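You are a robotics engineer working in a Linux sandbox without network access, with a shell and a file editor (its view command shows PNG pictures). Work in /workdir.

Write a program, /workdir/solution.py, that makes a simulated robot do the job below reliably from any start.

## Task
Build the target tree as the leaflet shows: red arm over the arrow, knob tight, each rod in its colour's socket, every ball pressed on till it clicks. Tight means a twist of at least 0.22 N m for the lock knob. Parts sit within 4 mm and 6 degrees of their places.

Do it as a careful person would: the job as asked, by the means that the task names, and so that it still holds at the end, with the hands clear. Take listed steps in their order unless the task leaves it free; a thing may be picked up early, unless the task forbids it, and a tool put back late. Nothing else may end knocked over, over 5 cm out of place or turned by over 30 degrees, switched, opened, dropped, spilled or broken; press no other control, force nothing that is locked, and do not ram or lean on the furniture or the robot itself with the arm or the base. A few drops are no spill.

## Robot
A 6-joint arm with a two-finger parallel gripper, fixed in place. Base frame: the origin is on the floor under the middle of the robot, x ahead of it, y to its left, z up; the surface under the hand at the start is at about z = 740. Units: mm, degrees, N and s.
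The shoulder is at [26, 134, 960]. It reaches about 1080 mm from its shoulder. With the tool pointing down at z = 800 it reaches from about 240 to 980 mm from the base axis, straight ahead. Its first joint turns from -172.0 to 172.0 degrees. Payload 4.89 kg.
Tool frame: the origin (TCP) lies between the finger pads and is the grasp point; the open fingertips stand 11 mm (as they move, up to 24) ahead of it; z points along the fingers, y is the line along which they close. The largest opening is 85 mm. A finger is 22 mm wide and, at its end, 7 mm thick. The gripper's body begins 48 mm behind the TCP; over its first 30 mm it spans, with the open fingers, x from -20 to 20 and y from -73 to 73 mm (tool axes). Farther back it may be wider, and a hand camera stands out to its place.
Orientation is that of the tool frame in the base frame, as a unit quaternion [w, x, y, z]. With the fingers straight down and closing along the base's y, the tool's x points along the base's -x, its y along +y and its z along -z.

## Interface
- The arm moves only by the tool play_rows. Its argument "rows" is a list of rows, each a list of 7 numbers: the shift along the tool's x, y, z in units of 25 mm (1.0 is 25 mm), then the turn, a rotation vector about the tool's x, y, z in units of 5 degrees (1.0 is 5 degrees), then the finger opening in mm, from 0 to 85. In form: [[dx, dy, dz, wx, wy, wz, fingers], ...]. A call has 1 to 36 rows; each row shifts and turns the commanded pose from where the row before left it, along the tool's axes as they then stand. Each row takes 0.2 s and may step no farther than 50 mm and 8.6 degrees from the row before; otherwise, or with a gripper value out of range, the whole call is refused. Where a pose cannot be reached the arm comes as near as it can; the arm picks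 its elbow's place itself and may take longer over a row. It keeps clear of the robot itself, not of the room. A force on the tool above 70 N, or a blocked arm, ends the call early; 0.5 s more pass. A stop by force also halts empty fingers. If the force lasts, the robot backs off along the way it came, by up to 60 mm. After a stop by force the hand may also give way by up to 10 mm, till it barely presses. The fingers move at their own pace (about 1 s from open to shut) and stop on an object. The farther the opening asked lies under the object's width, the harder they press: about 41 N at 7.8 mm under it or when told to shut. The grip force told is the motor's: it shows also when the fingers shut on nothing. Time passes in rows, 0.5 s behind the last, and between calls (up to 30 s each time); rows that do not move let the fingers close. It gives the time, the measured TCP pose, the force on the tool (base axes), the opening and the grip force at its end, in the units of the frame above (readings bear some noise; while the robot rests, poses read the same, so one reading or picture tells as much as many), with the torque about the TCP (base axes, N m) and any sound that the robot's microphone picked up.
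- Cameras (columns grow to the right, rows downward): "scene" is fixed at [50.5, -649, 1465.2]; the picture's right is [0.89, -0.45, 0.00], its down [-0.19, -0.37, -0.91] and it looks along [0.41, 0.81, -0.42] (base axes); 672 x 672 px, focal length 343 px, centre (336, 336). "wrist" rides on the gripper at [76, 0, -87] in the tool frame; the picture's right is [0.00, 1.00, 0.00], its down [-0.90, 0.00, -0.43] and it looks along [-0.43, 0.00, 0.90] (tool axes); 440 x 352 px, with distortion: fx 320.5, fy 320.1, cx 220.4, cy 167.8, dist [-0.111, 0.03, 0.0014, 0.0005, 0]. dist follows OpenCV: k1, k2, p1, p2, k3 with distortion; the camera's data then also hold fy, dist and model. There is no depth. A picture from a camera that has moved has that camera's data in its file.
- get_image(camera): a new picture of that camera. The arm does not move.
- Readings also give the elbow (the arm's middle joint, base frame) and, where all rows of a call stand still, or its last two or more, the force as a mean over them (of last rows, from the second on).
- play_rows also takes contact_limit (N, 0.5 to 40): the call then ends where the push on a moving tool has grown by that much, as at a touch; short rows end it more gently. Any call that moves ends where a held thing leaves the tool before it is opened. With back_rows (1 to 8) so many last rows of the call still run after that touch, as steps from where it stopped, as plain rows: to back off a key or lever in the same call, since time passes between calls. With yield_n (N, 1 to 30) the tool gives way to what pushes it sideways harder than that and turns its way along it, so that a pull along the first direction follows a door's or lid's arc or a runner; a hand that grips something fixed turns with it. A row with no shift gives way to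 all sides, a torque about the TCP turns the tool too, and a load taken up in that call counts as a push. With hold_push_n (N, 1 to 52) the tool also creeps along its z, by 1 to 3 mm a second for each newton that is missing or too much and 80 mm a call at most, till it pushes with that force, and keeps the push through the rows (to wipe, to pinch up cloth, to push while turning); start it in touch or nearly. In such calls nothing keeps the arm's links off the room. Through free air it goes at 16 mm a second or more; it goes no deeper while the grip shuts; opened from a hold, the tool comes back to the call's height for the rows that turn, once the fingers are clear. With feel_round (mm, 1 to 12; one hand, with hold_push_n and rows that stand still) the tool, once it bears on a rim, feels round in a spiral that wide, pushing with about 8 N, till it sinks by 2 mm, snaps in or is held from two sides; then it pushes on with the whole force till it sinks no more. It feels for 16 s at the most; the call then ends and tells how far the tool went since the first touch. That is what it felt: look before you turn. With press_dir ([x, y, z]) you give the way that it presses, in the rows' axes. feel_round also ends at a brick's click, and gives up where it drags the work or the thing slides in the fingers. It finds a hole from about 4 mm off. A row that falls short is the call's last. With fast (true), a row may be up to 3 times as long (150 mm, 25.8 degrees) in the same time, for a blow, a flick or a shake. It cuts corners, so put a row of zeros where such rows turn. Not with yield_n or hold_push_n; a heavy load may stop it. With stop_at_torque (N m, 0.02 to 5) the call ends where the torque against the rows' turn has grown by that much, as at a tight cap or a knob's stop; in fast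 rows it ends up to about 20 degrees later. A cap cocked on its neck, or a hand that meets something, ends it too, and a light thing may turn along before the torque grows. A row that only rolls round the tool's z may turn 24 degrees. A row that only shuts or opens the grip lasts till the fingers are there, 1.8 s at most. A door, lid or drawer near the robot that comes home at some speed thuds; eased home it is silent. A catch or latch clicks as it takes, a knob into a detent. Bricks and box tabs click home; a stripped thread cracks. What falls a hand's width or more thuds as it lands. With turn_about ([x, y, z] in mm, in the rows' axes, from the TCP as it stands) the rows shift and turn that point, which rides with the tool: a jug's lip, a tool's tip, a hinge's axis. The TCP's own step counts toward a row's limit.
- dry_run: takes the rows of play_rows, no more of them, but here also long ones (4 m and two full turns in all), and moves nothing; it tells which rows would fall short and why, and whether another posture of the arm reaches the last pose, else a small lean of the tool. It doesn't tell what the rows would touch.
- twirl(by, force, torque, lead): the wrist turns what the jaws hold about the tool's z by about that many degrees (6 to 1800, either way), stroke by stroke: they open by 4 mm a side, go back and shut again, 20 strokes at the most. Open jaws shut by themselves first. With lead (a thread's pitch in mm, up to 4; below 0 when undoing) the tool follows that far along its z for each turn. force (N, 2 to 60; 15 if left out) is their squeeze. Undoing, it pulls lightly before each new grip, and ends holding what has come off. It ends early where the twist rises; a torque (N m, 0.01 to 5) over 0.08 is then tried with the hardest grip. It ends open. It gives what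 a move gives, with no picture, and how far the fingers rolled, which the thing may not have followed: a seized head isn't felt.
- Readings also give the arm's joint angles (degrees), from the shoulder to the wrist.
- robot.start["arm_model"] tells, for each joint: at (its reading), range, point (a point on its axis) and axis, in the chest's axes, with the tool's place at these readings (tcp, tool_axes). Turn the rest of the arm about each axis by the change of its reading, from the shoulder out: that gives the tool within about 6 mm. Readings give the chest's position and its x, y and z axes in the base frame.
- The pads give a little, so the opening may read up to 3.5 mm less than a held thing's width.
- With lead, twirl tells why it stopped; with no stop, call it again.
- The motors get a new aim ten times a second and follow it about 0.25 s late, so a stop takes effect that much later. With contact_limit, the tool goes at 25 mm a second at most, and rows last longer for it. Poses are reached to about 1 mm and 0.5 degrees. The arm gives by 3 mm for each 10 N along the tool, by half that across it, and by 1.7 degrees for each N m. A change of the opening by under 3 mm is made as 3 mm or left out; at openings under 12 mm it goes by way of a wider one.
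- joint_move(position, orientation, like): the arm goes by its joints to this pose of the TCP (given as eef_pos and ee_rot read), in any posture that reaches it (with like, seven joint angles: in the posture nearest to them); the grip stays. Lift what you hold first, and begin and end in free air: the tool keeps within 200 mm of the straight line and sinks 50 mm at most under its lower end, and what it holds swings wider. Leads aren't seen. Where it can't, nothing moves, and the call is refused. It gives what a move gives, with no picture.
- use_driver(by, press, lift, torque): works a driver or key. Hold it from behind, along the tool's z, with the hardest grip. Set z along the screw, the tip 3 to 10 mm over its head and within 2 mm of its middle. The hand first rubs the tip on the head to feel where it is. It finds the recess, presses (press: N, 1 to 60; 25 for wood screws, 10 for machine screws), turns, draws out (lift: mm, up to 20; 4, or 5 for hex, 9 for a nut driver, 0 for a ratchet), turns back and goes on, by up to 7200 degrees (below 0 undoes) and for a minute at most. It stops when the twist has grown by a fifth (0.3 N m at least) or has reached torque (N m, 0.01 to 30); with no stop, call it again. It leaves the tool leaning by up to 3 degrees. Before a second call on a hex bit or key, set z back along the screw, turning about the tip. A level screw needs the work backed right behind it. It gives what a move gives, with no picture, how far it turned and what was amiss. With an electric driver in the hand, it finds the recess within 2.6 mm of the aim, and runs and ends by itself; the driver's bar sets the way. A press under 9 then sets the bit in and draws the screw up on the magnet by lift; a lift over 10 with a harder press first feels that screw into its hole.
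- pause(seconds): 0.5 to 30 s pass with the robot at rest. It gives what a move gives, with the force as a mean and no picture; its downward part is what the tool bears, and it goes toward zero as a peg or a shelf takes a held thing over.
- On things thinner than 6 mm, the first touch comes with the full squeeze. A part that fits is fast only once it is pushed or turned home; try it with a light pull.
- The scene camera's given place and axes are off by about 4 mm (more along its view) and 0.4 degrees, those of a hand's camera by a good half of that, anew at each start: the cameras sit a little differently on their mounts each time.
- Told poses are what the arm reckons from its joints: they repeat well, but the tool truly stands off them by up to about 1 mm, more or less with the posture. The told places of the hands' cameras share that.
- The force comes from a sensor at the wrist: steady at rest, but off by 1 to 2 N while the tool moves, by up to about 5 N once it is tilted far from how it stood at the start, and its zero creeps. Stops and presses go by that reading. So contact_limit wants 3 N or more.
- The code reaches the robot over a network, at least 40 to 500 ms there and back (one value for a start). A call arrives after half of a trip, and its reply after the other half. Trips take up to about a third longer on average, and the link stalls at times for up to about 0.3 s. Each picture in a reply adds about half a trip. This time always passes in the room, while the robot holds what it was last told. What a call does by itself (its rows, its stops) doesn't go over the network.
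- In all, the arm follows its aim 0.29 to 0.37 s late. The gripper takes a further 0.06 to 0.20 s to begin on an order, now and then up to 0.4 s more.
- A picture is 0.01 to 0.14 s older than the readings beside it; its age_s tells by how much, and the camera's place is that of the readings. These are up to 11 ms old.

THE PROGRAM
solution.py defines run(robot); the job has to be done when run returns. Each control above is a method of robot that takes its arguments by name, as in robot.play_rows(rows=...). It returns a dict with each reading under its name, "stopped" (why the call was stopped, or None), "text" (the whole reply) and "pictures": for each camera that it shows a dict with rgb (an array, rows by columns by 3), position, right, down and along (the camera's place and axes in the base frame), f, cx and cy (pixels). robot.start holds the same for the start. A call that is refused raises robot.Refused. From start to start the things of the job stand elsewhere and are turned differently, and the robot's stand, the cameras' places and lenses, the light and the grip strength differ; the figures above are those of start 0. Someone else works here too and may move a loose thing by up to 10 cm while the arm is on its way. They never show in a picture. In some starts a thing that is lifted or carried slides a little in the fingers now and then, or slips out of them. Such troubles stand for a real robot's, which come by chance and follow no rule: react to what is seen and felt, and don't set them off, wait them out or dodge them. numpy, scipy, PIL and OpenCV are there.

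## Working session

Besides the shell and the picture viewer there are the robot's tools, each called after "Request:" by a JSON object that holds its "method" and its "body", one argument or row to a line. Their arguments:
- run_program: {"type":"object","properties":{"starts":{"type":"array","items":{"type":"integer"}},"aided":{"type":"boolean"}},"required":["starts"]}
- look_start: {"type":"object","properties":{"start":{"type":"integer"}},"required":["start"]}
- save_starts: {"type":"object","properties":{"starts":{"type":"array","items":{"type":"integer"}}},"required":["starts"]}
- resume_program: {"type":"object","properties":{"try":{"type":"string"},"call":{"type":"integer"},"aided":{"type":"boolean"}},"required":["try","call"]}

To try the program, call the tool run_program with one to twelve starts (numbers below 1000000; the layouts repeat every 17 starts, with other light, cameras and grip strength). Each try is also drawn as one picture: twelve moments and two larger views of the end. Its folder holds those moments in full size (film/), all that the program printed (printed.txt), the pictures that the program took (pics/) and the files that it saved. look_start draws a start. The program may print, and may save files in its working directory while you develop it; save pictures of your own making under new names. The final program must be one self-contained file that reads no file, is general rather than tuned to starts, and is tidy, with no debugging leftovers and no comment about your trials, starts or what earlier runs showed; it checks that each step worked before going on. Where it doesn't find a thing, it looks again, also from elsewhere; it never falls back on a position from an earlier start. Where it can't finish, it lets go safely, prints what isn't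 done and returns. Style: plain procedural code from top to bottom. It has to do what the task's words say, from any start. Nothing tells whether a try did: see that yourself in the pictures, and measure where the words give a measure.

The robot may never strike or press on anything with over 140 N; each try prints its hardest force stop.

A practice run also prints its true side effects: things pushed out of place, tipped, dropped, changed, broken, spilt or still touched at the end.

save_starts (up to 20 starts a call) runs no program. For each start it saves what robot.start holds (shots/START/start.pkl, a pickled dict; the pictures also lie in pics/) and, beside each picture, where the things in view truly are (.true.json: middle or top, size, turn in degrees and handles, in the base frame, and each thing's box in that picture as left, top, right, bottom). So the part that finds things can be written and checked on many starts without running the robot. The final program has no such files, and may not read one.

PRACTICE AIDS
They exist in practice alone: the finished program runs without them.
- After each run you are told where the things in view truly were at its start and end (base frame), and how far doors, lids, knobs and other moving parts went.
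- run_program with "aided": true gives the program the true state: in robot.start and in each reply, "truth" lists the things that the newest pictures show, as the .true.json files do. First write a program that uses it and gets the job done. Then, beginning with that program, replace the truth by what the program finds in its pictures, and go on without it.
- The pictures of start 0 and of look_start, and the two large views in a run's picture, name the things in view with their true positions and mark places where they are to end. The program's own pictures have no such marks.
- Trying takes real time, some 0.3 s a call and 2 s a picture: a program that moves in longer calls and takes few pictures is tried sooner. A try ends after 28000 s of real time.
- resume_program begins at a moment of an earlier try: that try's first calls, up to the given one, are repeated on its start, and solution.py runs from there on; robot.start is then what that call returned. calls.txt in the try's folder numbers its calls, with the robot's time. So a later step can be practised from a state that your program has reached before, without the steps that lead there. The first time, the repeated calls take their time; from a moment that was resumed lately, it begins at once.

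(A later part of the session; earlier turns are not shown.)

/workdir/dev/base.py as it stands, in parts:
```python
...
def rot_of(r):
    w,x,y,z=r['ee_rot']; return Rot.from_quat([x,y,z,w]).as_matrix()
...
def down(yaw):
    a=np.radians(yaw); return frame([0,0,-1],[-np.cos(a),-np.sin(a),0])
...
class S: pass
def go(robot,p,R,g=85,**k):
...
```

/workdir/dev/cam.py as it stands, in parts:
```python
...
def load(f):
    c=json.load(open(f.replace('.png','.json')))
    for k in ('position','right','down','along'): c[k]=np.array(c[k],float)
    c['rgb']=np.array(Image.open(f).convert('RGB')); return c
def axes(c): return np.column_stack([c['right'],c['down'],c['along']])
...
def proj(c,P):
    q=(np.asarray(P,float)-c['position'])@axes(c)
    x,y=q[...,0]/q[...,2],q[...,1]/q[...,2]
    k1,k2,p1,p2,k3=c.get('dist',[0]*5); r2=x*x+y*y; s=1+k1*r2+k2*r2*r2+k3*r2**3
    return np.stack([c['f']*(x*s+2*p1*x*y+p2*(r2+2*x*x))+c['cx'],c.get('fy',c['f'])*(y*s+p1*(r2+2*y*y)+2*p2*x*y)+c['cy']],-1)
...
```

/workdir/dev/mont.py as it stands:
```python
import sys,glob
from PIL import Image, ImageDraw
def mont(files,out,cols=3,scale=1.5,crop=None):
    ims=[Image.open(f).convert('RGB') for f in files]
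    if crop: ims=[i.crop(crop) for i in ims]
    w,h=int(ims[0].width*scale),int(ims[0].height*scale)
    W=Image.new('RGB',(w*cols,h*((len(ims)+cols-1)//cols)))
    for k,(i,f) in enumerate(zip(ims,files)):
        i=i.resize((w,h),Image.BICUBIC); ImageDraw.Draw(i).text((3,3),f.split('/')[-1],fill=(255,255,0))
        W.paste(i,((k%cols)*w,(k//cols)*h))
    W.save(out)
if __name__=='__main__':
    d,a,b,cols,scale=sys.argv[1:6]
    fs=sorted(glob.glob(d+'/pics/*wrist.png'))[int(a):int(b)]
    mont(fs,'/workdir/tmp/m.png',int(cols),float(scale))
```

View /workdir/tmp/m.png

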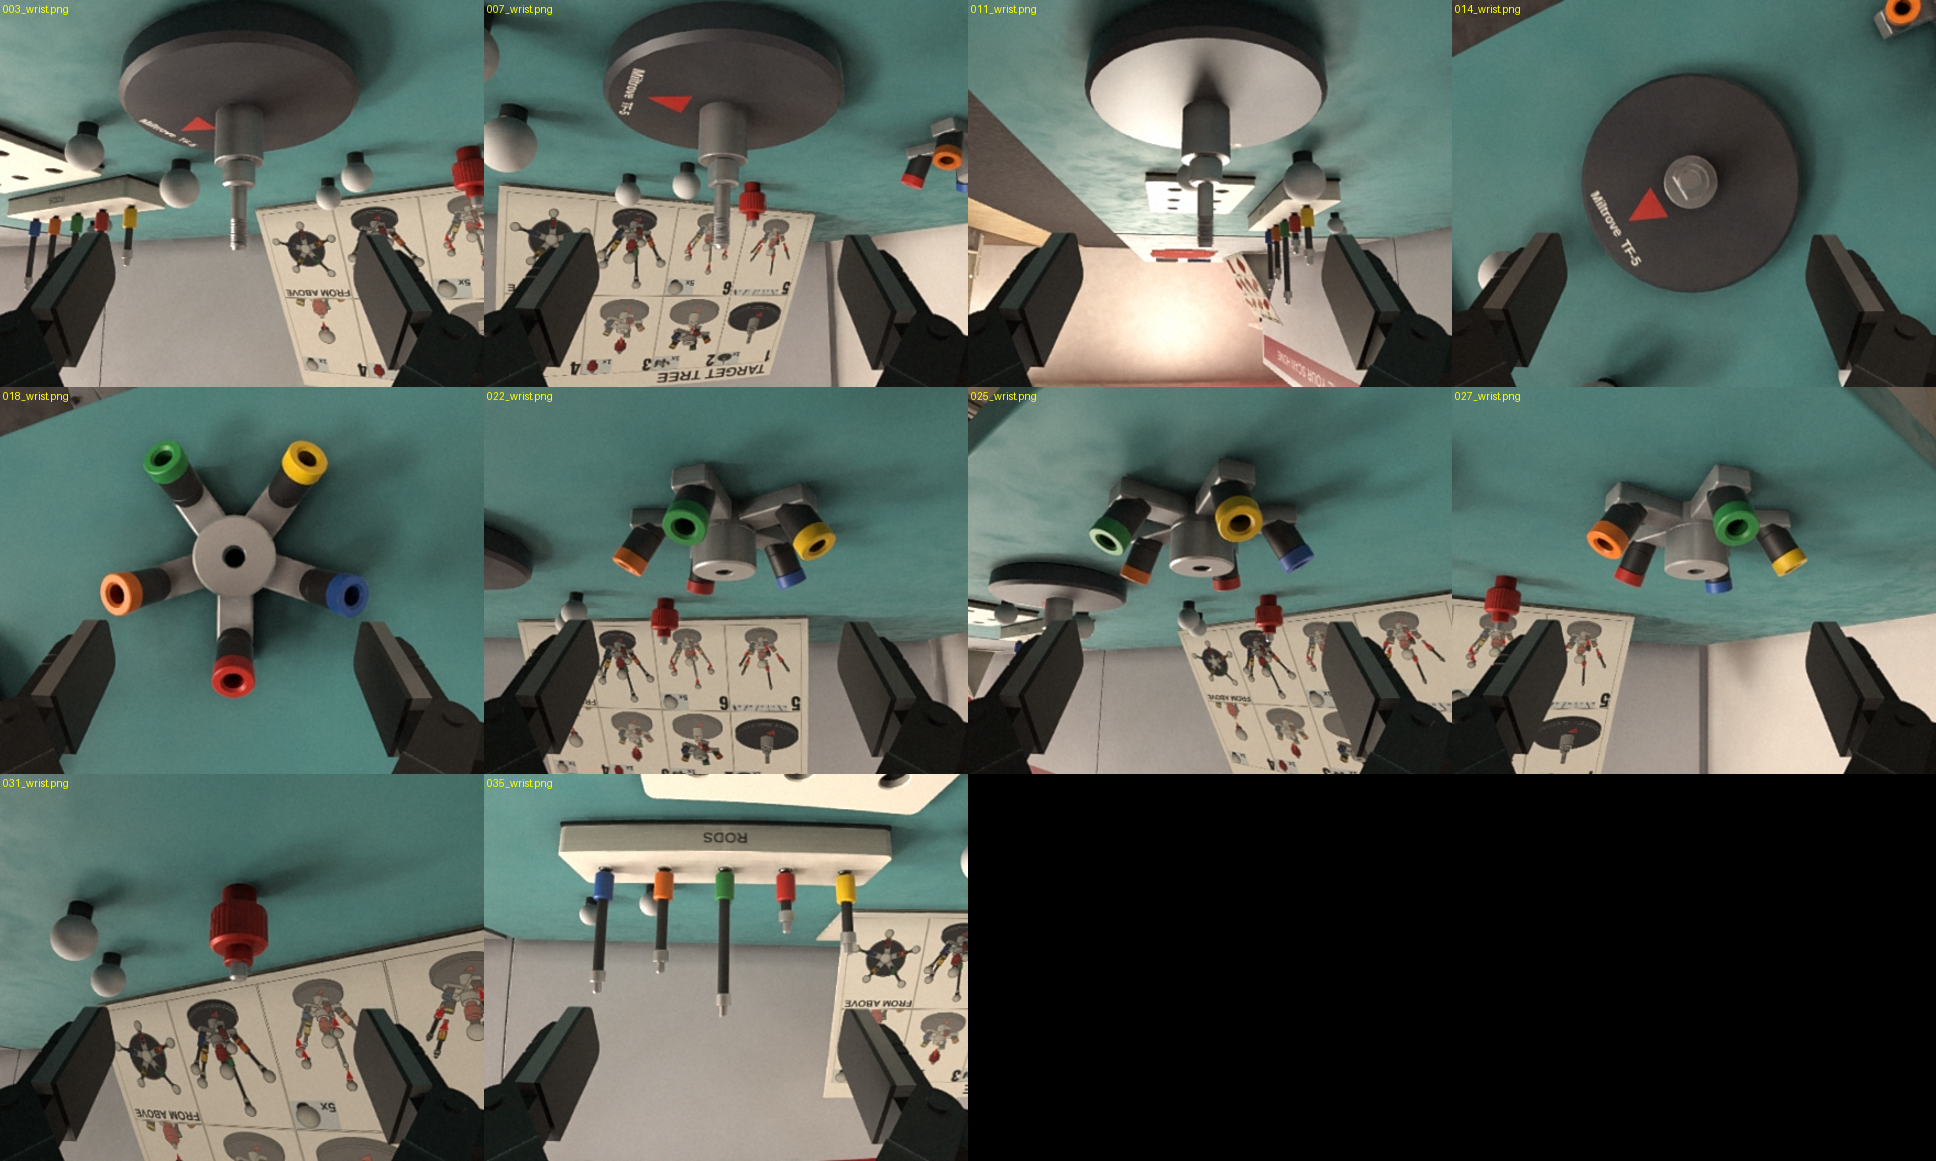

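View /workdir/tmp/a.png

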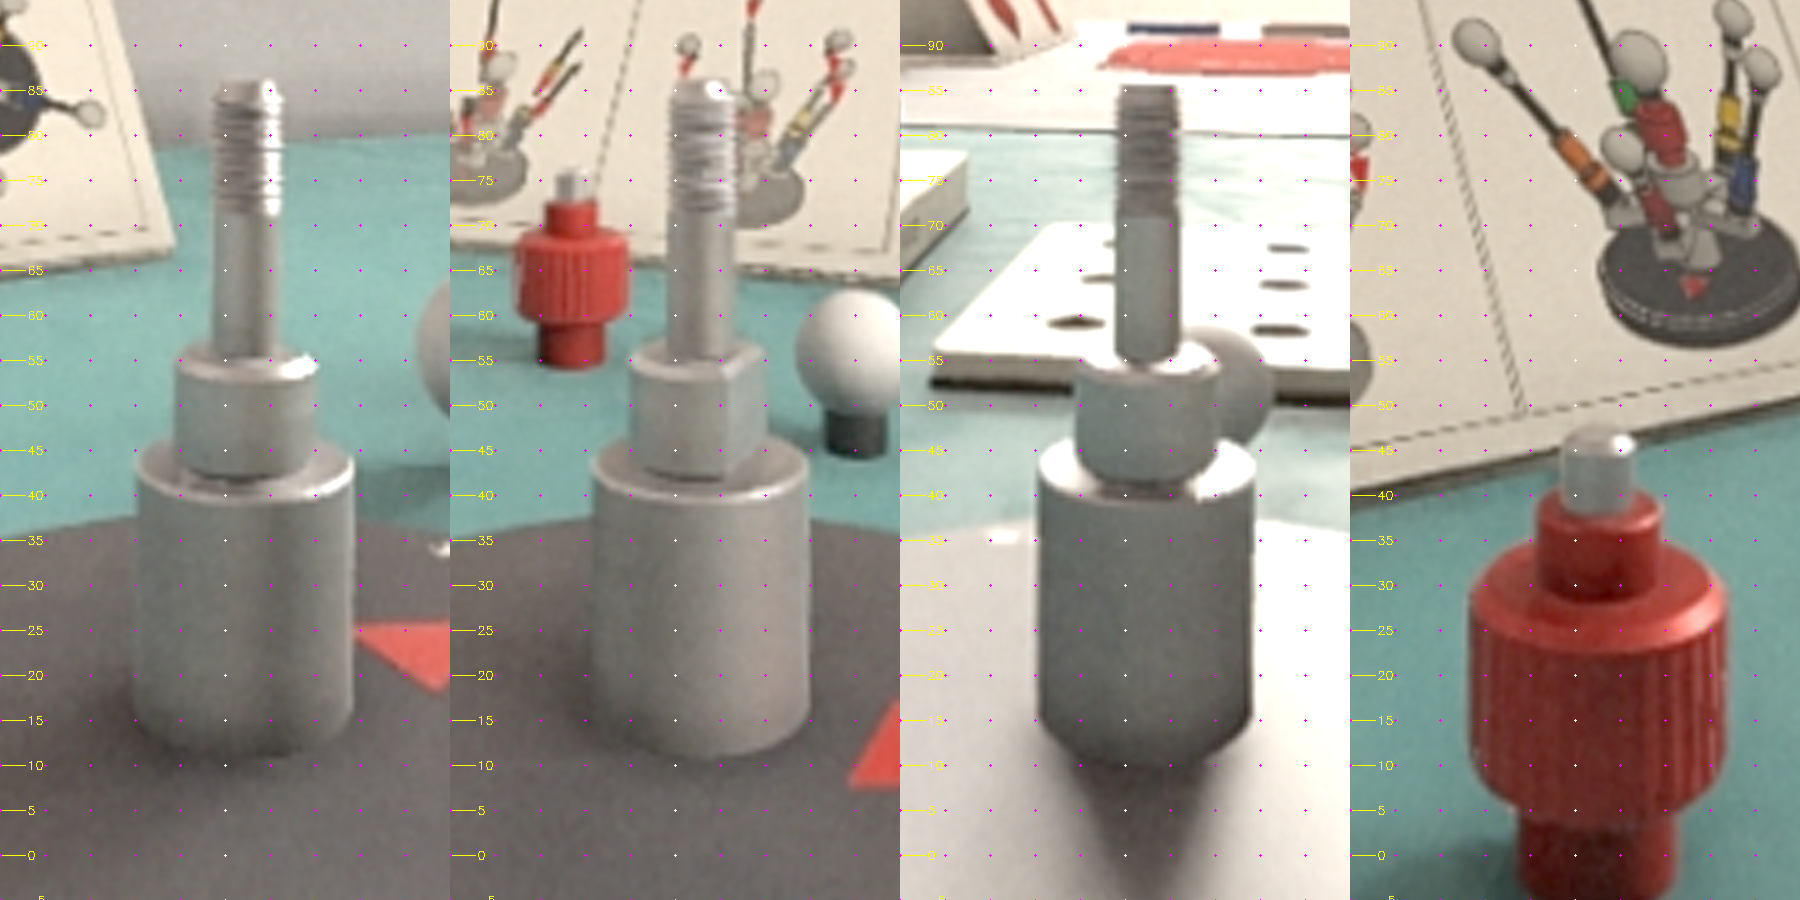

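```bash
cd /workdir/dev; cat > hubfit.py <<'EOF'
from cam import *
from scipy.optimize import least_squares
from scipy.ndimage import map_coordinates
import sys
fs=[f'../runs/003_start4/pics/{n:03d}_wrist.png' for n in (20,22,25,27,30)]+[f'../runs/004_start4/pics/{n:03d}_wrist.png' for n in (18,22,25,27)]
cs=[load(f) for f in fs]
def adj(c,h):
    A=axes(c); d=dict(c); d['position']=c['position']+A@h[:3]
    B=A@Rot.from_rotvec(np.radians(h[3:])).as_matrix(); d['right'],d['down'],d['along']=B.T; return d
def circle(cen,n,r,t):
    a=np.cross(n,[0.3,0.5,0.1]); a/=np.linalg.norm(a); b=np.cross(n,a)
    return cen+r*(np.cos(t)[:,None]*a+np.sin(t)[:,None]*b), np.cos(t)[:,None]*a+np.sin(t)[:,None]*b
# p: hand-eye 6, x,y,yaw, drum r, drum z, hole r, ring r, bore r, ring h,  per socket (r,z,tilt,daz)
p0=np.r_[[-2.5,1,0,0,0,0],350,431,27,15,30,4.2,8.5,4.3,7,np.tile([49,29,30,0],5)]
def curves(p,c,pre=None):
    out=[];t=np.linspace(0,2*np.pi,48,endpoint=False)
    o=np.array([p[6],p[7],740]);Z=np.array([0,0,1.])
    def add(cen,n,r,sel):
        P,N=circle(cen,n,r,t); v=c['position']-P; v/=np.linalg.norm(v,axis=1)[:,None]
        out.append((P,N,sel(v@n,(v*N).sum(1))))
    add(o+Z*p[10],Z,p[9],lambda a,b:(b<-0.1)|(a>0.97)); add(o+Z*p[10],Z,p[11],lambda a,b:a>0.5)
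    for k in range(5):
        r,z,ti,da=p[15+4*k:19+4*k]; a=np.radians(p[8]+72*k+da); e=np.array([np.cos(a),np.sin(a),0]); ti=np.radians(ti)
        n=e*np.sin(ti)+Z*np.cos(ti); m=o+e*r+Z*z
        add(m,n,p[12],lambda a,b:(b*a<-0.02)); add(m,n,p[13],lambda a,b:(a>0.4)&(b>-0.1)); add(m-n*p[14],n,p[12],lambda a,b:(b>0.05)&(a>-0.1))
    return [np.concatenate([q[i] for q in out]) for i in range(3)]
p=p0.copy()
for it,w in enumerate([5,4,3,2,2,1.5,1.5]):
    obs=[]
    for c in cs:
        d=adj(c,p[:6]); P,N,s=curves(p,d); uv=proj(d,P)
        Pn=P.reshape(-1,48,3); T=proj(d,np.roll(Pn,1,1).reshape(-1,3))-proj(d,np.roll(Pn,-1,1).reshape(-1,3)); n=T[:,::-1]*[1,-1]; n/=np.linalg.norm(n,axis=1)[:,None]
        k=np.arange(-w-1,w+1.01,0.25); q=uv[:,None]+n[:,None]*k[:,None]
        pr=np.stack([map_coordinates(c['rgb'][...,i].astype(float),[q[...,1],q[...,0]],order=3) for i in range(3)],-1)
        g=np.linalg.norm(pr[:,4:]-pr[:,:-4],axis=2); j=g.argmax(1); ok=s&(g.max(1)>12)&(j>0)&(j<g.shape[1]-1)
        obs.append((ok,n,uv+n*k[j+2][:,None]))
    def res(p):
        r=[]
        for c,(ok,n,m) in zip(cs,obs):
            d=adj(c,p[:6]); P=curves(p,d)[0]; r.append(((proj(d,P[ok])-m[ok])*n[ok]).sum(1))
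        return np.concatenate(r+[p[:3]/2,p[3:6]/0.2,[p[18::4].sum()*10]])
    s=least_squares(res,p,loss='cauchy',f_scale=0.7); p=s.x
    print(w,np.round(p[:15],2),np.median(abs(s.fun)))
print(np.round(p[15:].reshape(5,4),2))
ims=[]
for c in cs[:9]:
    d=adj(c,p[:6]); P,N,s=curves(p,d); uv=proj(d,P[s]); im=cv2.resize(c['rgb'][40:280,90:350],None,fx=2.5,fy=2.5,interpolation=cv2.INTER_CUBIC)
    for u,v in (uv-[90,40]+0.5)*2.5-0.5: im[int(round(v))%600,int(round(u))%650]=255
    ims.append(im)
Image.fromarray(np.vstack([np.hstack(ims[i:i+3]) for i in (3,6)])).save('../tmp/a.png')
EOF
python3 hubfit.py
```

```text
5 [-1.6600e+00  2.8500e+00 -4.5600e+00  6.2000e-01  1.8000e-01  1.7200e+00
  3.4946e+02  4.3123e+02  2.5630e+01  1.6720e+01  2.9820e+01  1.9900e+00
  8.5200e+00  4.2000e+00  6.5300e+00] 1.3568908457162683
4 [-1.8600e+00  2.6300e+00 -4.8400e+00  7.0000e-01  4.0000e-01  1.9200e+00
  3.4843e+02  4.2988e+02  2.5500e+01  1.6850e+01  2.9990e+01  5.0000e-01
  8.7800e+00  4.4200e+00  6.6300e+00] 1.0383168048574967
3 [-1.7600e+00  3.1200e+00 -7.5700e+00  9.8000e-01  4.8000e-01  1.9600e+00
  3.4776e+02  4.2986e+02  2.5560e+01  1.7490e+01  2.9480e+01  1.0000e-02
  8.9600e+00  4.5500e+00  6.8400e+00] 0.8323690690672241
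2 [ -1.9    1.76  -6.82   0.66   0.63   1.58 347.26 429.87  25.99  17.8
  29.19  -0.     8.91   4.69   6.99] 0.6126579733360882
2 [ -2.05   1.11  -7.13   0.54   0.78   1.52 346.82 429.9   26.06  17.96
  28.95   0.     8.95   4.7    7.01] 0.5735799755480044
1.5 [ -2.42   0.93  -7.02   0.52   0.91   1.41 346.62 429.81  26.15  18.13
  28.79   0.     8.93   4.74   7.08] 0.49551339612564765
1.5 [ -2.79   0.75  -6.88   0.48   1.03   1.36 346.53 429.73  26.25  18.19
  28.75   0.     8.92   4.73   7.08] 0.45645291767572727
[[54.3  24.86 31.14  0.73]
 [56.47 23.73 39.89 -2.15]
 [51.13 27.76 25.88 -1.26]
 [48.57 26.25 29.48  0.76]
 [52.92 25.96 29.47  1.93]]
```

View /workdir/tmp/a.png

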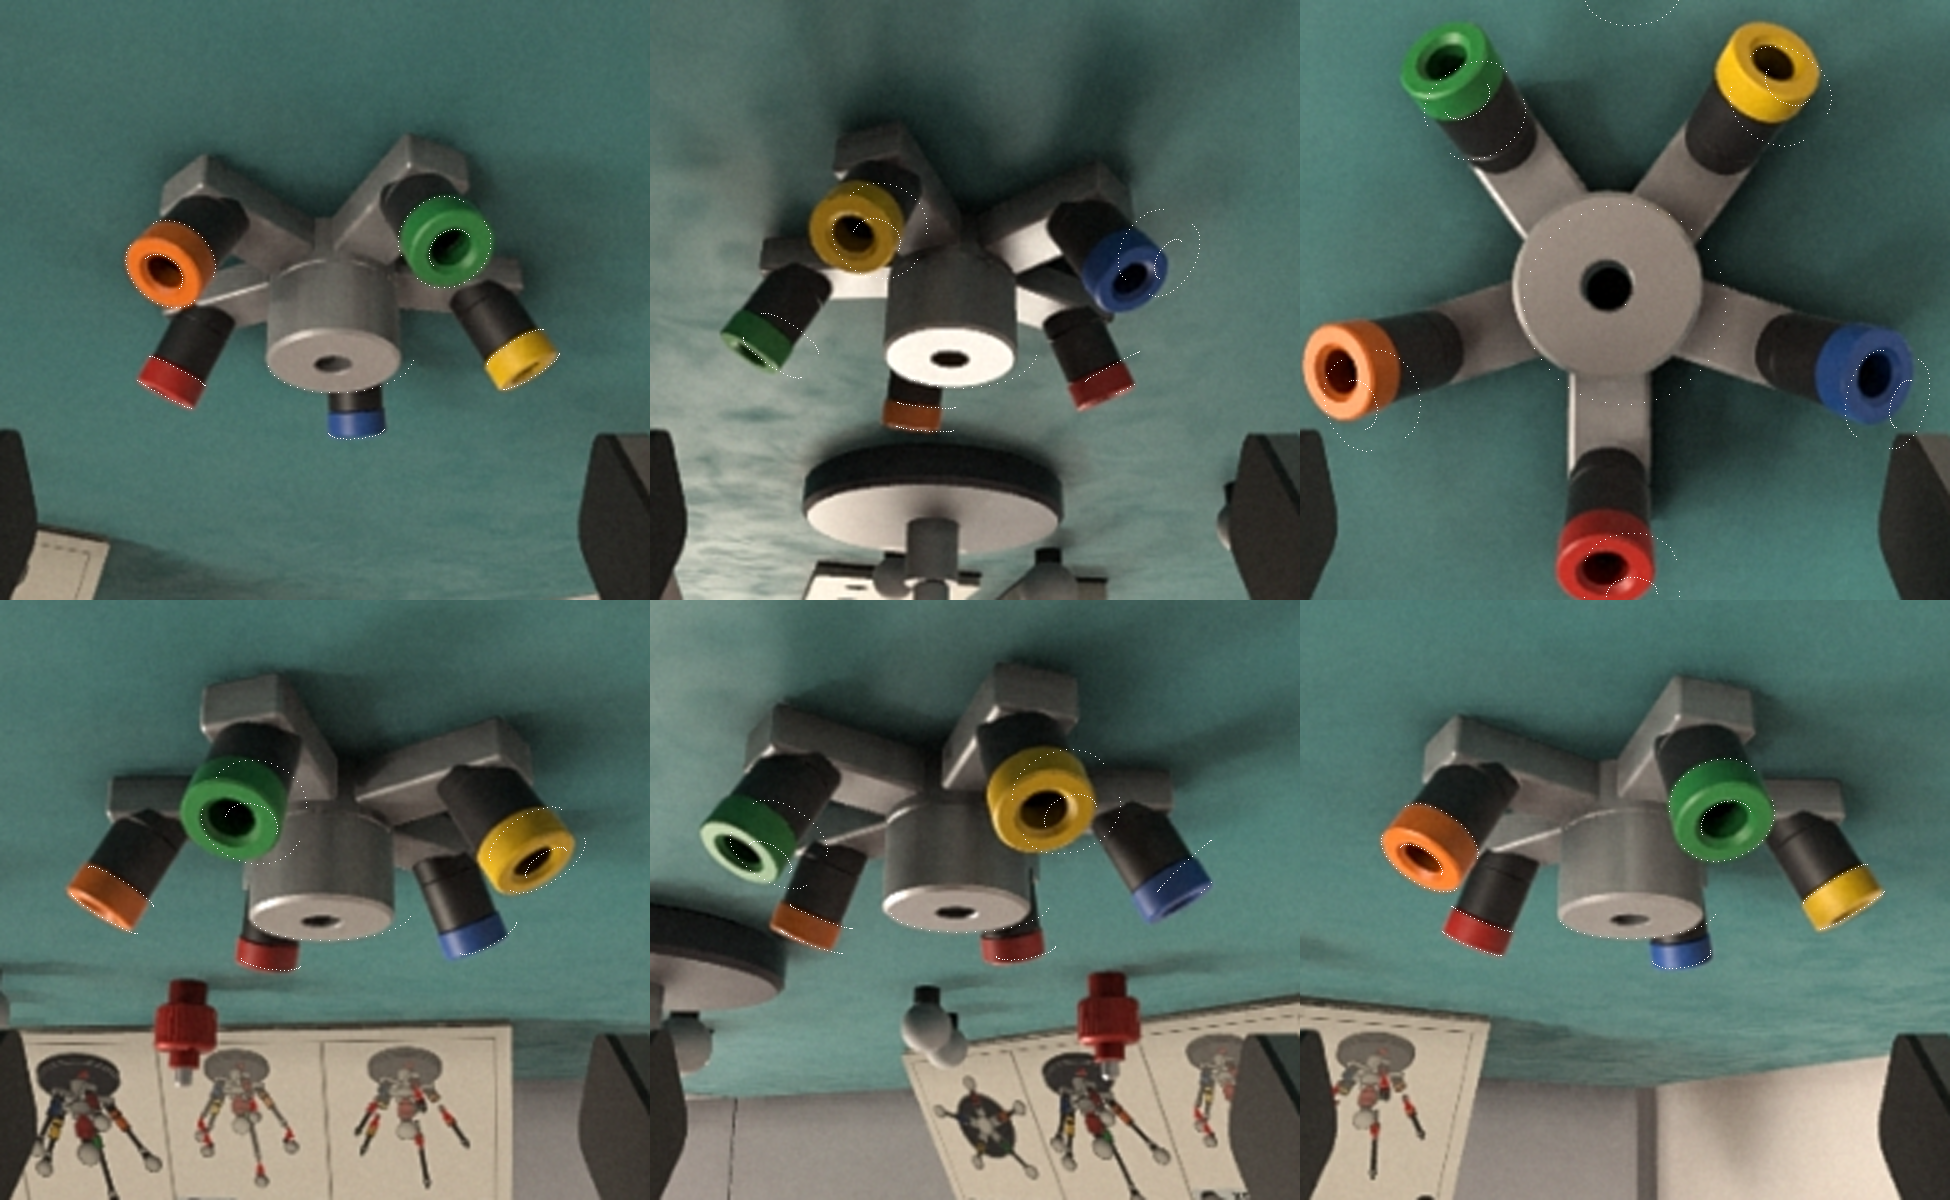

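```bash
cd /workdir/dev; python3 - <<'EOF'
s=open('hubfit.py').read()
s=s.replace("p=p0.copy()\n","""
def rings(c):
    h=cv2.cvtColor(c['rgb'],cv2.COLOR_RGB2HSV).astype(int); H,Sa,V=h[...,0]*2,h[...,1],h[...,2]
    ms=[(H<10)|(H>345),(H>205)&(H<250),(H>36)&(H<60),(H>100)&(H<145),(H>=12)&(H<32)]
    out=[]
    for k,m in enumerate(ms):
        a=np.radians(27+72*k); g=proj(c,[350+48*np.cos(a),431+48*np.sin(a),767])
        n,l,st,ce=cv2.connectedComponentsWithStats((m&(Sa>115)&(V>35)).astype(np.uint8))
        j=min((i for i in range(1,n) if st[i,4]>80),key=lambda i:np.linalg.norm(ce[i]-g))
        M=cv2.moments(cv2.convexHull(np.argwhere(l==j)[:,::-1].astype(np.int32))); out.append([M['m10']/M['m00'],M['m01']/M['m00']])
    return np.array(out)
U=[rings(c) for c in cs]
def r0(x): return np.concatenate([(proj(adj(c,x[:6]),x[6:].reshape(5,3))-u).ravel() for c,u in zip(cs,U)]+[x[:3]/2,x[3:6]/0.2])
s=least_squares(r0,np.r_[np.zeros(6),np.tile([350,431,767.],5)],loss='soft_l1',f_scale=0.5); X=s.x[6:].reshape(5,3); m=X.mean(0)
np.set_printoptions(suppress=True)
print(s.x[:6].round(2),m,np.linalg.norm((X-m)[:,:2],axis=1),X[:,2],np.degrees(np.arctan2(*(X-m)[:,1::-1].T)),np.median(abs(s.fun)))
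p0[:6]=s.x[:6];p0[6:8]=m[:2];p0[15::4]=np.linalg.norm((X-m)[:,:2],axis=1)+1.7;p0[16::4]=X[:,2]-740+3;p0[9]=16;p0[10]=31
p=p0.copy()
""").replace("[5,4,3,2,2,1.5,1.5]","[3,3,2,2,1.5,1.5,1.5]")
open('hubfit.py','w').write(s)
EOF
python3 hubfit.py
```

```text
[ 2.85  1.64 -0.68  0.01  0.01 -0.14] [345.79247674 429.21612848 766.58851705] [47.86605454 48.45496329 47.47468021 48.06763587 47.85586005] [767.00844587 766.71355296 766.51469662 766.18192429 766.5239655 ] [  26.44049779   99.21625077  170.73705542 -117.12613245  -45.27977826] 0.37543140265779584
3 [  2.71   1.9   -0.92   0.1    0.08  -0.4  345.86 429.23  26.93  15.99
  32.     4.36   8.56   4.4    6.37] 0.28142453073177065
3 [  2.73   1.99  -1.16   0.13   0.07  -0.38 345.88 429.21  26.93  16.01
  32.05   4.36   8.59   4.39   6.35] 0.25880734525006455
2 [  2.74   2.05  -1.29   0.15   0.06  -0.37 345.88 429.21  26.91  16.02
  32.04   4.37   8.59   4.4    6.37] 0.25322893354284814
2 [  2.73   2.08  -1.31   0.16   0.06  -0.36 345.88 429.2   26.9   16.02
  32.03   4.37   8.59   4.4    6.37] 0.25333884553075814
1.5 [  2.75   2.1   -1.4    0.17   0.06  -0.36 345.87 429.21  26.9   16.05
  32.02   4.37   8.59   4.41   6.39] 0.25170310293399584
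1.5 [  2.74   2.11  -1.44   0.17   0.06  -0.36 345.87 429.2   26.9   16.05
  32.02   4.37   8.59   4.41   6.39] 0.2526242667825235
1.5 [  2.75   2.11  -1.41   0.17   0.06  -0.36 345.87 429.21  26.91  16.05
  32.02   4.38   8.59   4.41   6.39] 0.2502763317682741
[[49.6  29.68 27.84 -0.08]
 [49.68 29.73 27.74  0.05]
 [49.62 29.72 27.29 -0.07]
 [49.53 29.58 28.12  0.06]
 [49.54 29.72 26.97  0.03]]
```

View /workdir/tmp/a.png

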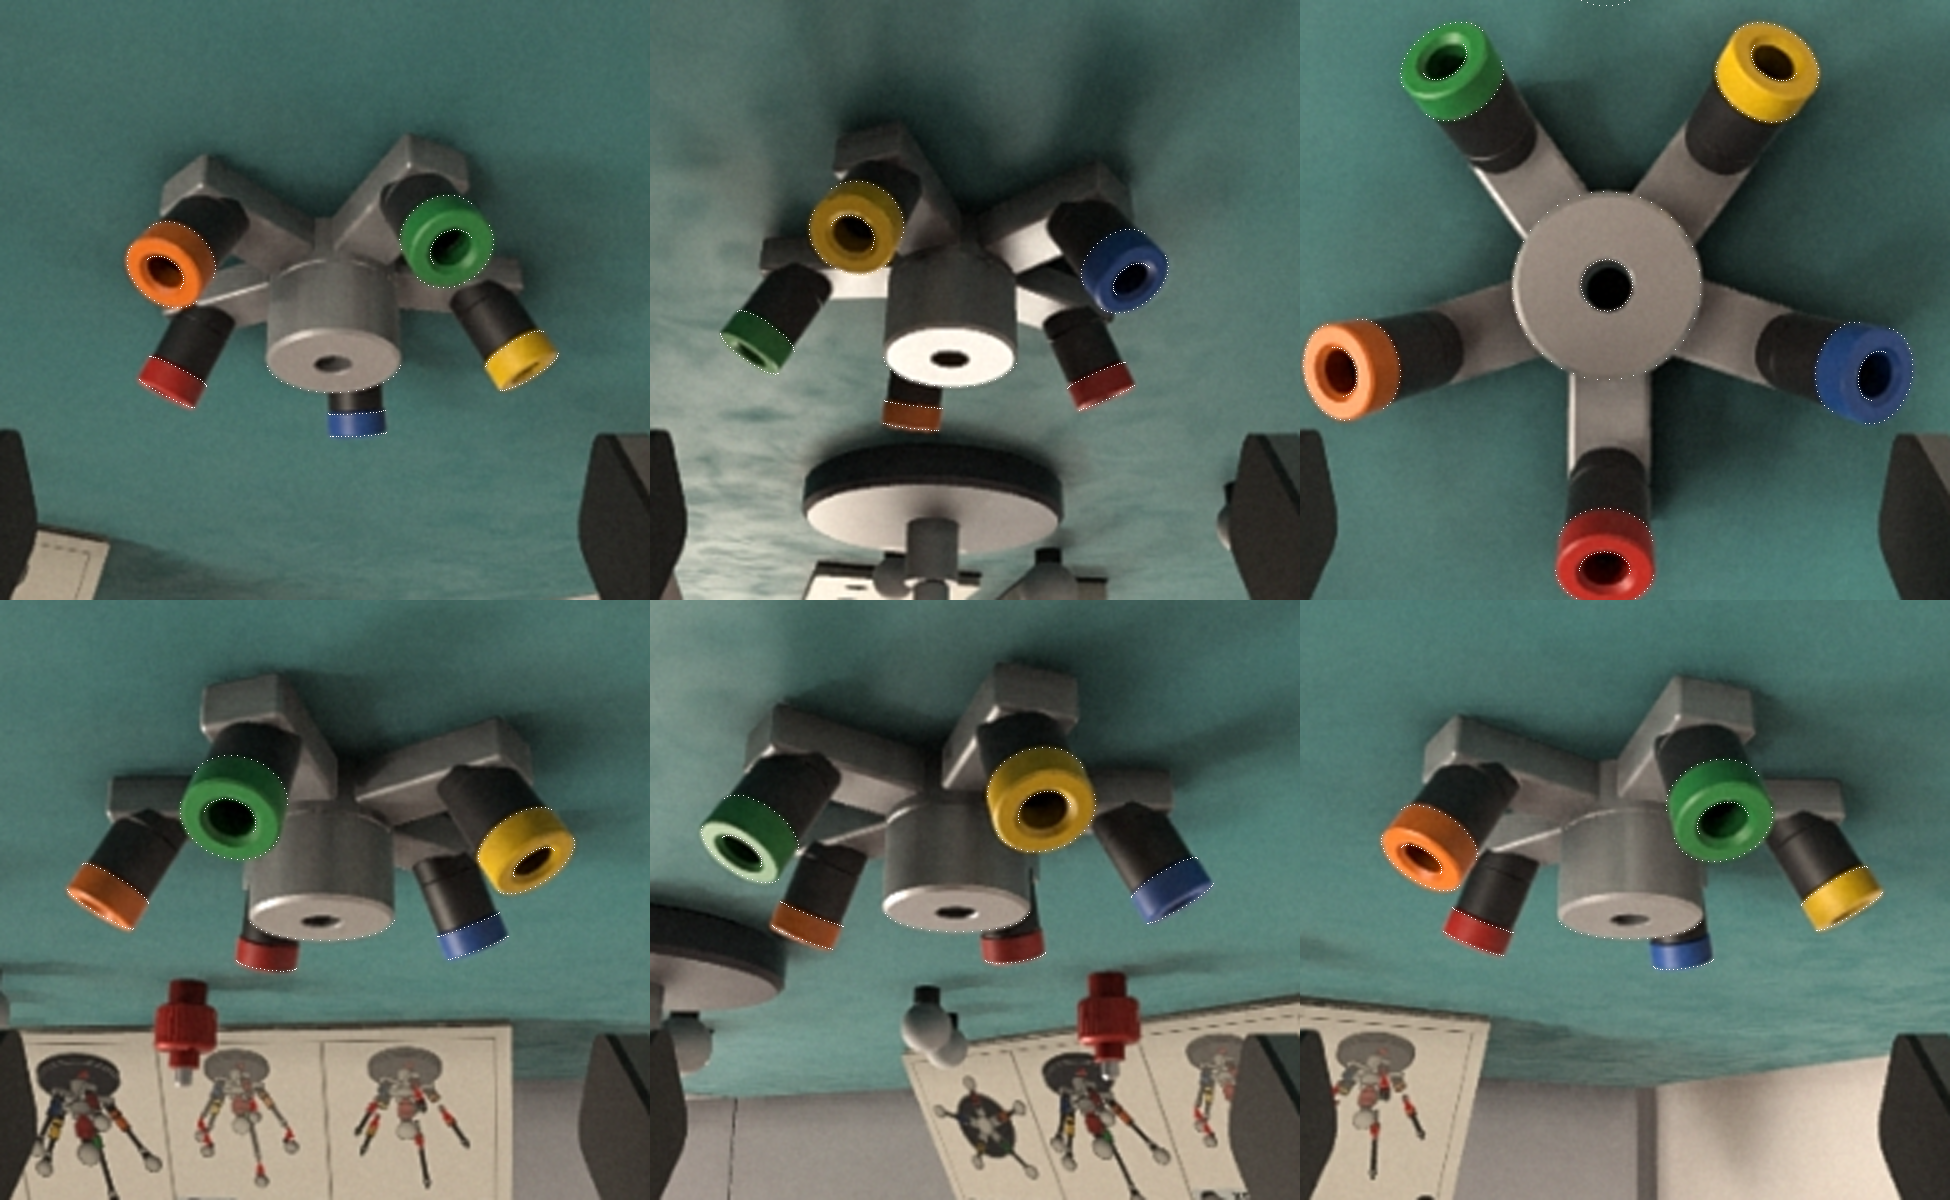

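```bash
cd /workdir
cat > dev/explore3.py <<'EOF'
def T(robot,name):
    r=robot.get_image(camera='scene')
    for t in r['truth']:
        if any(n in t['name'] for n in name.split(',')): print('   TRUE',t['name'],t['centre'],t['yaw'],t['tilt'],t['foot_top_z'],{k:v for k,v in t.items() if k not in('name','centre','yaw','tilt','foot_top_z','size','box')})
def show(r,p=None,R=None):
    print('  ',np.round(np.array(r['eef_pos'])-(0 if p is None else p),1), '' if R is None else np.round(np.degrees(Rot.from_matrix(R.T@rot_of(r)).as_rotvec()),2),r['ft_force'],r['wrist_torque'],r['opening'],r['grip_force'],r['stopped'],r['clock'])
def run(robot):
    S.r=robot.start
    for p,yaw in [([450,300,950],0),([500,400,900],40),([400,350,950],-20)]:
        p=np.array(p,float);R=down(yaw)
        go(robot,p,R); show(S.r,p,R)
        S.r=robot.play_rows(rows=[[0,0,0,0,0,0,85]]*2); show(S.r,p,R)
        S.r=robot.pause(seconds=1); show(S.r,p,R)
        for i in range(3):
            go(robot,p,R); show(S.r,p,R)
    for i in range(4):
        S.r=robot.play_rows(rows=[[0.02,0,0,0,0,0,85]]); show(S.r,p,R)
    print(S.r['text'])
    # hub
    hub=np.array([345.9,429.2,0]); red=27
    go(robot,hub+[0,0,860],down(red),46)
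    go(robot,hub+[0,0,740+12+22],down(red),46,contact_limit=8)
    robot.get_image(camera='wrist')
    S.r=robot.play_rows(rows=[[0,0,0,0,0,0,0]]); show(S.r); print(S.r['text'])
    robot.get_image(camera='wrist')
    go(robot,hub+[0,0,900],down(red),0)
    S.r=robot.pause(seconds=1); show(S.r)
    T(robot,'hub')
    foot=np.array([507,320,0.]); arrow=-38
    go(robot,foot+[0,0,900],down(arrow),0)
    go(robot,foot+[0,0,740+34+92],down(arrow),0)
    robot.get_image(camera='wrist')
    go(robot,foot+[0,0,740+34+40],down(arrow),0,contact_limit=8,step=5); print(S.r['text'])
    T(robot,'hub,foot')
    robot.get_image(camera='wrist')
EOF
cat dev/base.py dev/explore3.py > solution.py
```

```text
(no output)
```

Request:
{"method": "run_program", "body": {
  "starts": [4],
  "aided": true
}}

```text
start 4: the program ran to its end; ended at 50 s after 36 calls; force stops 0; side effects: tt hub is still touched; picture: runs/005_start4/film.png
truly, at the start (base frame, mm): target tree foot middle [507.0, 320.0, 784.0], turned 52.0 degrees; five-arm hub middle [350.0, 431.0, 757.0], turned 117.0 degrees; red target rod middle [767.0, 249.0, 778.0], turned -41.0 degrees; blue target rod middle [868.0, 160.0, 800.0], turned -41.0 degrees; yellow target rod middle [733.0, 278.0, 785.0], turned -41.0 degrees; green target rod middle [800.0, 219.0, 808.0], turned -41.0 degrees; orange target rod middle [834.0, 190.0, 793.0], turned -41.0 degrees; lock knob middle [531.0, 525.0, 764.0], turned 46.0 degrees; target ball middle [925.0, 246.0, 756.0], turned -81.0 degrees; target ball middle [575.0, 445.0, 756.0], turned -113.0 degrees; target ball middle [645.0, 464.0, 756.0], turned -101.0 degrees; target ball middle [589.0, 241.0, 756.0], turned 63.0 degrees; target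 ball middle [1015.0, 225.0, 756.0], turned -128.0 degrees; large target ball middle [642.0, 314.0, 761.0], turned 47.0 degrees; ball holder middle [693.0, 156.0, 745.0], turned -45.0 degrees; rod holder middle [800.0, 219.0, 752.0], turned -41.0 degrees
truly, at the end (base frame, mm): target tree foot middle [507.0, 320.0, 784.0], turned 52.0 degrees; five-arm hub middle [510.0, 317.0, 802.0], turned 52.0 degrees; red target rod middle [767.0, 249.0, 778.0], turned -41.0 degrees; blue target rod middle [868.0, 160.0, 800.0], turned -41.0 degrees; yellow target rod middle [733.0, 278.0, 785.0], turned -41.0 degrees; green target rod middle [800.0, 219.0, 808.0], turned -41.0 degrees; orange target rod middle [834.0, 190.0, 793.0], turned -41.0 degrees; target ball middle [925.0, 246.0, 756.0], turned -81.0 degrees; target ball middle [575.0, 445.0, 756.0], turned -113.0 degrees; target ball middle [645.0, 464.0, 756.0], turned -101.0 degrees; target ball middle [589.0, 241.0, 756.0], turned 63.0 degrees; target ball middle [1015.0, 225.0, 756.0], turned -128.0 degrees; large target ball middle [642.0, 314.0, 761.0], turned 47.0 degrees; ball holder middle [693.0, 156.0, 745.0], turned -45.0 degrees; rod holder middle [800.0, 219.0, 752.0], turned -41.0 degrees; target tree leaflet middle [694.0, 652.0, 873.0], turned -37.0 degrees
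0.4, -0.1, 0.2] [0.01, 0.06, -0.01] 85.2 0.0 None 29.4
clock: 29.4
eef_pos: [398.8, 350.5, 949.9]
ee_rot: [0.003, 0.174, 0.985, -0.001]
ft_force: [0.4, -0.1, 0.2]
wrist_torque: [0.01, 0.06, -0.01]
opening: 85.2
grip_force: 0.0
joint angles: [30.1, 3.6, 0.0, 115.8, 119.6, 90.2, 50.1]
elbow: [80.1, 19.0, 1383.7]
joints allow a turn about the tool's z of: [120.0, -220.0]
chest position: [-0.0, -0.0, 960.2]
chest axes: [[1.0, 0.0, 0.0], [0.0, 1.0, 0.0], [0.0, 0.0, 1.0]]
go [345.9 429.2 860. ] err [-1.  -0.3  0.5] 0.14 None [0.3, -0.4, 0.4] 46.4 31.4 []
go [345.9 429.2 774. ] err [-0.1  0.7  0.6] 0.23 None [0.5, -0.4, 1.7] 46.4 35.8 []
   [345.7 429.9 774.7]  [-0.5, 0.1, 1.3] [-0.09, -0.05, -0.01] 31.9 33.5 None 37.8
clock: 37.8
eef_pos: [345.7, 429.9, 774.7]
ee_rot: [0.0, -0.233, 0.972, 0.001]
ft_force: [-0.5, 0.1, 1.3]
mean force: [-0.09, -0.22, 1.47]
wrist_torque: [-0.09, -0.05, -0.01]
opening: 31.9
grip_force: 33.5
joint angles: [41.3, 25.4, 0.0, 121.2, 146.7, 89.9, 14.4]
elbow: [192.0, 125.9, 1344.1]
joints allow a turn about the tool's z of: [160.0, -190.0]
chest position: [-0.0, -0.0, 960.2]
chest axes: [[1.0, 0.0, 0.0], [0.0, 1.0, 0.0], [0.0, 0.0, 1.0]]
go [345.9 429.2 900. ] err [ 0.5  0.  -0.6] 0.12 None [0.0, 0.1, -2.0] 31.9 39.6 []
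   [346.4 429.2 899.4]  [0.3, 0.1, -2.4] [-0.01, 0.04, -0.01] 31.9 34.2 None 41.4
   TRUE five-arm hub [350.0, 430.0, 881.0] 117.0 0 [864.0, 898.0] {}
go [507. 320. 900.] err [ 0.2 -0.1  0.4] 0.27 None [0.0, 0.3, -1.7] 31.9 44.4 []
go [507. 320. 866.] err [-0.6  0.   0.2] 0.58 None [0.1, -0.1, -1.3] 31.9 45.5 []
go [507. 320. 814.] err [0.  0.5 5.7] 0.31 stopped in row 11: the force on the tool changed by as much as was asked; the commanded pose now lies on the row's line, as far along as the tool got [0.4, -0.1, 1.0] 31.9 49.1 []
clock: 49.1
eef_pos: [507.0, 320.5, 819.7]
ee_rot: [0.0, 0.328, 0.945, 0.001]
ft_force: [0.4, -0.1, 1.0]
wrist_torque: [0.01, 0.05, 0.0]
opening: 31.9
grip_force: 33.6
joint angles: [21.5, 23.3, 0.0, 114.2, 137.5, 89.9, 59.8]
elbow: [214.0, 68.0, 1350.0]
joints allow a turn about the tool's z of: [110.0, -230.0]
chest position: [-0.0, -0.0, 960.2]
chest axes: [[1.0, 0.0, 0.0], [0.0, 1.0, 0.0], [0.0, 0.0, 1.0]]
stopped in row 11: the force on the tool changed by as much as was asked; the commanded pose now lies on the row's line, as far along as the tool got
   TRUE target tree foot [507.0, 320.0, 784.0] 52.0 0 [740.0, 827.0] {}
   TRUE five-arm hub [510.0, 317.0, 802.0] 52.0 0 [785.0, 818.0] {}
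```

```bash
cd /workdir; head -27 runs/005_start4/printed.txt | cut -c1-150; python3 dev/mont.py runs/005_start4 1 5 4 1.1
```

```text
go [450. 300. 950.] err [-0.2  0.3  0. ] 0.2 None [0.3, -0.4, 0.4] 85.2 1.7 []
   [-0.2  0.3  0. ] [ 0.11 -0.11 -0.11] [0.3, -0.4, 0.4] [0.06, 0.03, 0.0] 85.2 0.0 None 1.7
   [-0.2  0.3  0. ] [ 0.   -0.11 -0.11] [0.6, -0.7, 0.6] [0.11, 0.08, 0.0] 85.2 0.1 None 3.0
   [-0.2  0.3  0. ] [ 0.   -0.11 -0.11] [0.5, -0.3, 0.4] [0.05, 0.07, -0.01] 85.2 0.1 None 4.7
go [450. 300. 950.] err [-0.2  0.3  0. ] 0.16 None [0.3, -0.5, 0.3] 85.2 5.8 []
   [-0.2  0.3  0. ] [ 0.   -0.11 -0.11] [0.3, -0.5, 0.3] [0.07, 0.04, -0.01] 85.2 0.0 None 5.8
go [450. 300. 950.] err [ 0.7 -0.6 -0.2] 0.5 None [0.5, -0.3, 0.3] 85.2 6.9 []
   [ 0.7 -0.6 -0.2] [-0.11  0.34  0.34] [0.5, -0.3, 0.3] [0.04, 0.08, 0.0] 85.2 0.2 None 6.9
go [450. 300. 950.] err [-0.5  0.   0.1] 0.41 None [0.1, -0.2, 0.5] 85.2 8.0 []
   [-0.5  0.   0.1] [ 0.   -0.34 -0.23] [0.1, -0.2, 0.5] [0.03, 0.02, -0.01] 85.2 0.2 None 8.0
go [500. 400. 900.] err [-0.2  0.1 -0.6] 0.28 None [0.2, -0.3, 0.1] 85.2 10.0 []
   [-0.2  0.1 -0.6] [-0.15  0.07  0.23] [0.2, -0.3, 0.1] [0.03, 0.02, 0.01] 85.2 0.0 None 10.0
   [-0.3  0.1 -0.5] [-0.08  0.22  0.23] [0.1, -0.3, 0.1] [0.03, 0.0, 0.0] 85.2 0.1 None 11.3
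   [-0.3  0.1 -0.5] [-0.08  0.22  0.23] [0.3, -0.4, 0.2] [0.05, 0.04, 0.0] 85.2 0.1 None 13.0
go [500. 400. 900.] err [0.6 0.  0.2] 0.32 None [0.0, -0.3, 0.0] 85.2 14.1 []
   [0.6 0.  0.2] [-0.08  0.22  0.23] [0.0, -0.3, 0.0] [0.03, -0.01, 0.0] 85.2 0.0 None 14.1
go [500. 400. 900.] err [ 0.   0.2 -0.4] 0.48 None [0.2, -0.3, -0.1] 85.2 15.2 []
   [ 0.   0.2 -0.4] [ 0.29 -0.14 -0.35] [0.2, -0.3, -0.1] [0.04, 0.03, 0.01] 85.2 0.0 None 15.2
go [500. 400. 900.] err [ 0.2  0.2 -0.1] 0.38 None [0.5, -0.3, 0.0] 85.2 16.2 []
   [ 0.2  0.2 -0.1] [-0.28 -0.23  0.12] [0.5, -0.3, 0.0] [0.04, 0.07, 0.0] 85.2 0.0 None 16.2
go [400. 350. 950.] err [-0.1 -0.8  1. ] 0.23 None [0.4, 0.0, 0.0] 85.2 18.7 []
   [-0.1 -0.8  1. ] [0.04 0.23 0.04] [0.4, 0.0, 0.0] [0.02, 0.05, -0.02] 85.2 0.1 None 18.7
   [ 0.4 -0.5  0.8] [ 0.15  0.21 -0.08] [0.2, -0.5, -0.1] [0.07, 0.04, -0.01] 85.2 0.0 None 20.0
   [ 0.4 -0.5  0.8] [ 0.15  0.21 -0.08] [0.5, -0.4, 0.0] [0.06, 0.07, -0.01] 85.2 0.1 None 21.7
go [400. 350. 950.] err [ 0.1 -0.2 -0.2] 0.23 None [0.3, -0.2, 0.3] 85.2 22.8 []
   [ 0.1 -0.2 -0.2] [-0.04 -0.23  0.04] [0.3, -0.2, 0.3] [0.02, 0.05, -0.01] 85.2 0.1 None 22.8
go [400. 350. 950.] err [-0.4  0.6 -0.1] 0.27 None [0.6, -0.2, 0.1] 85.2 23.9 []
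```

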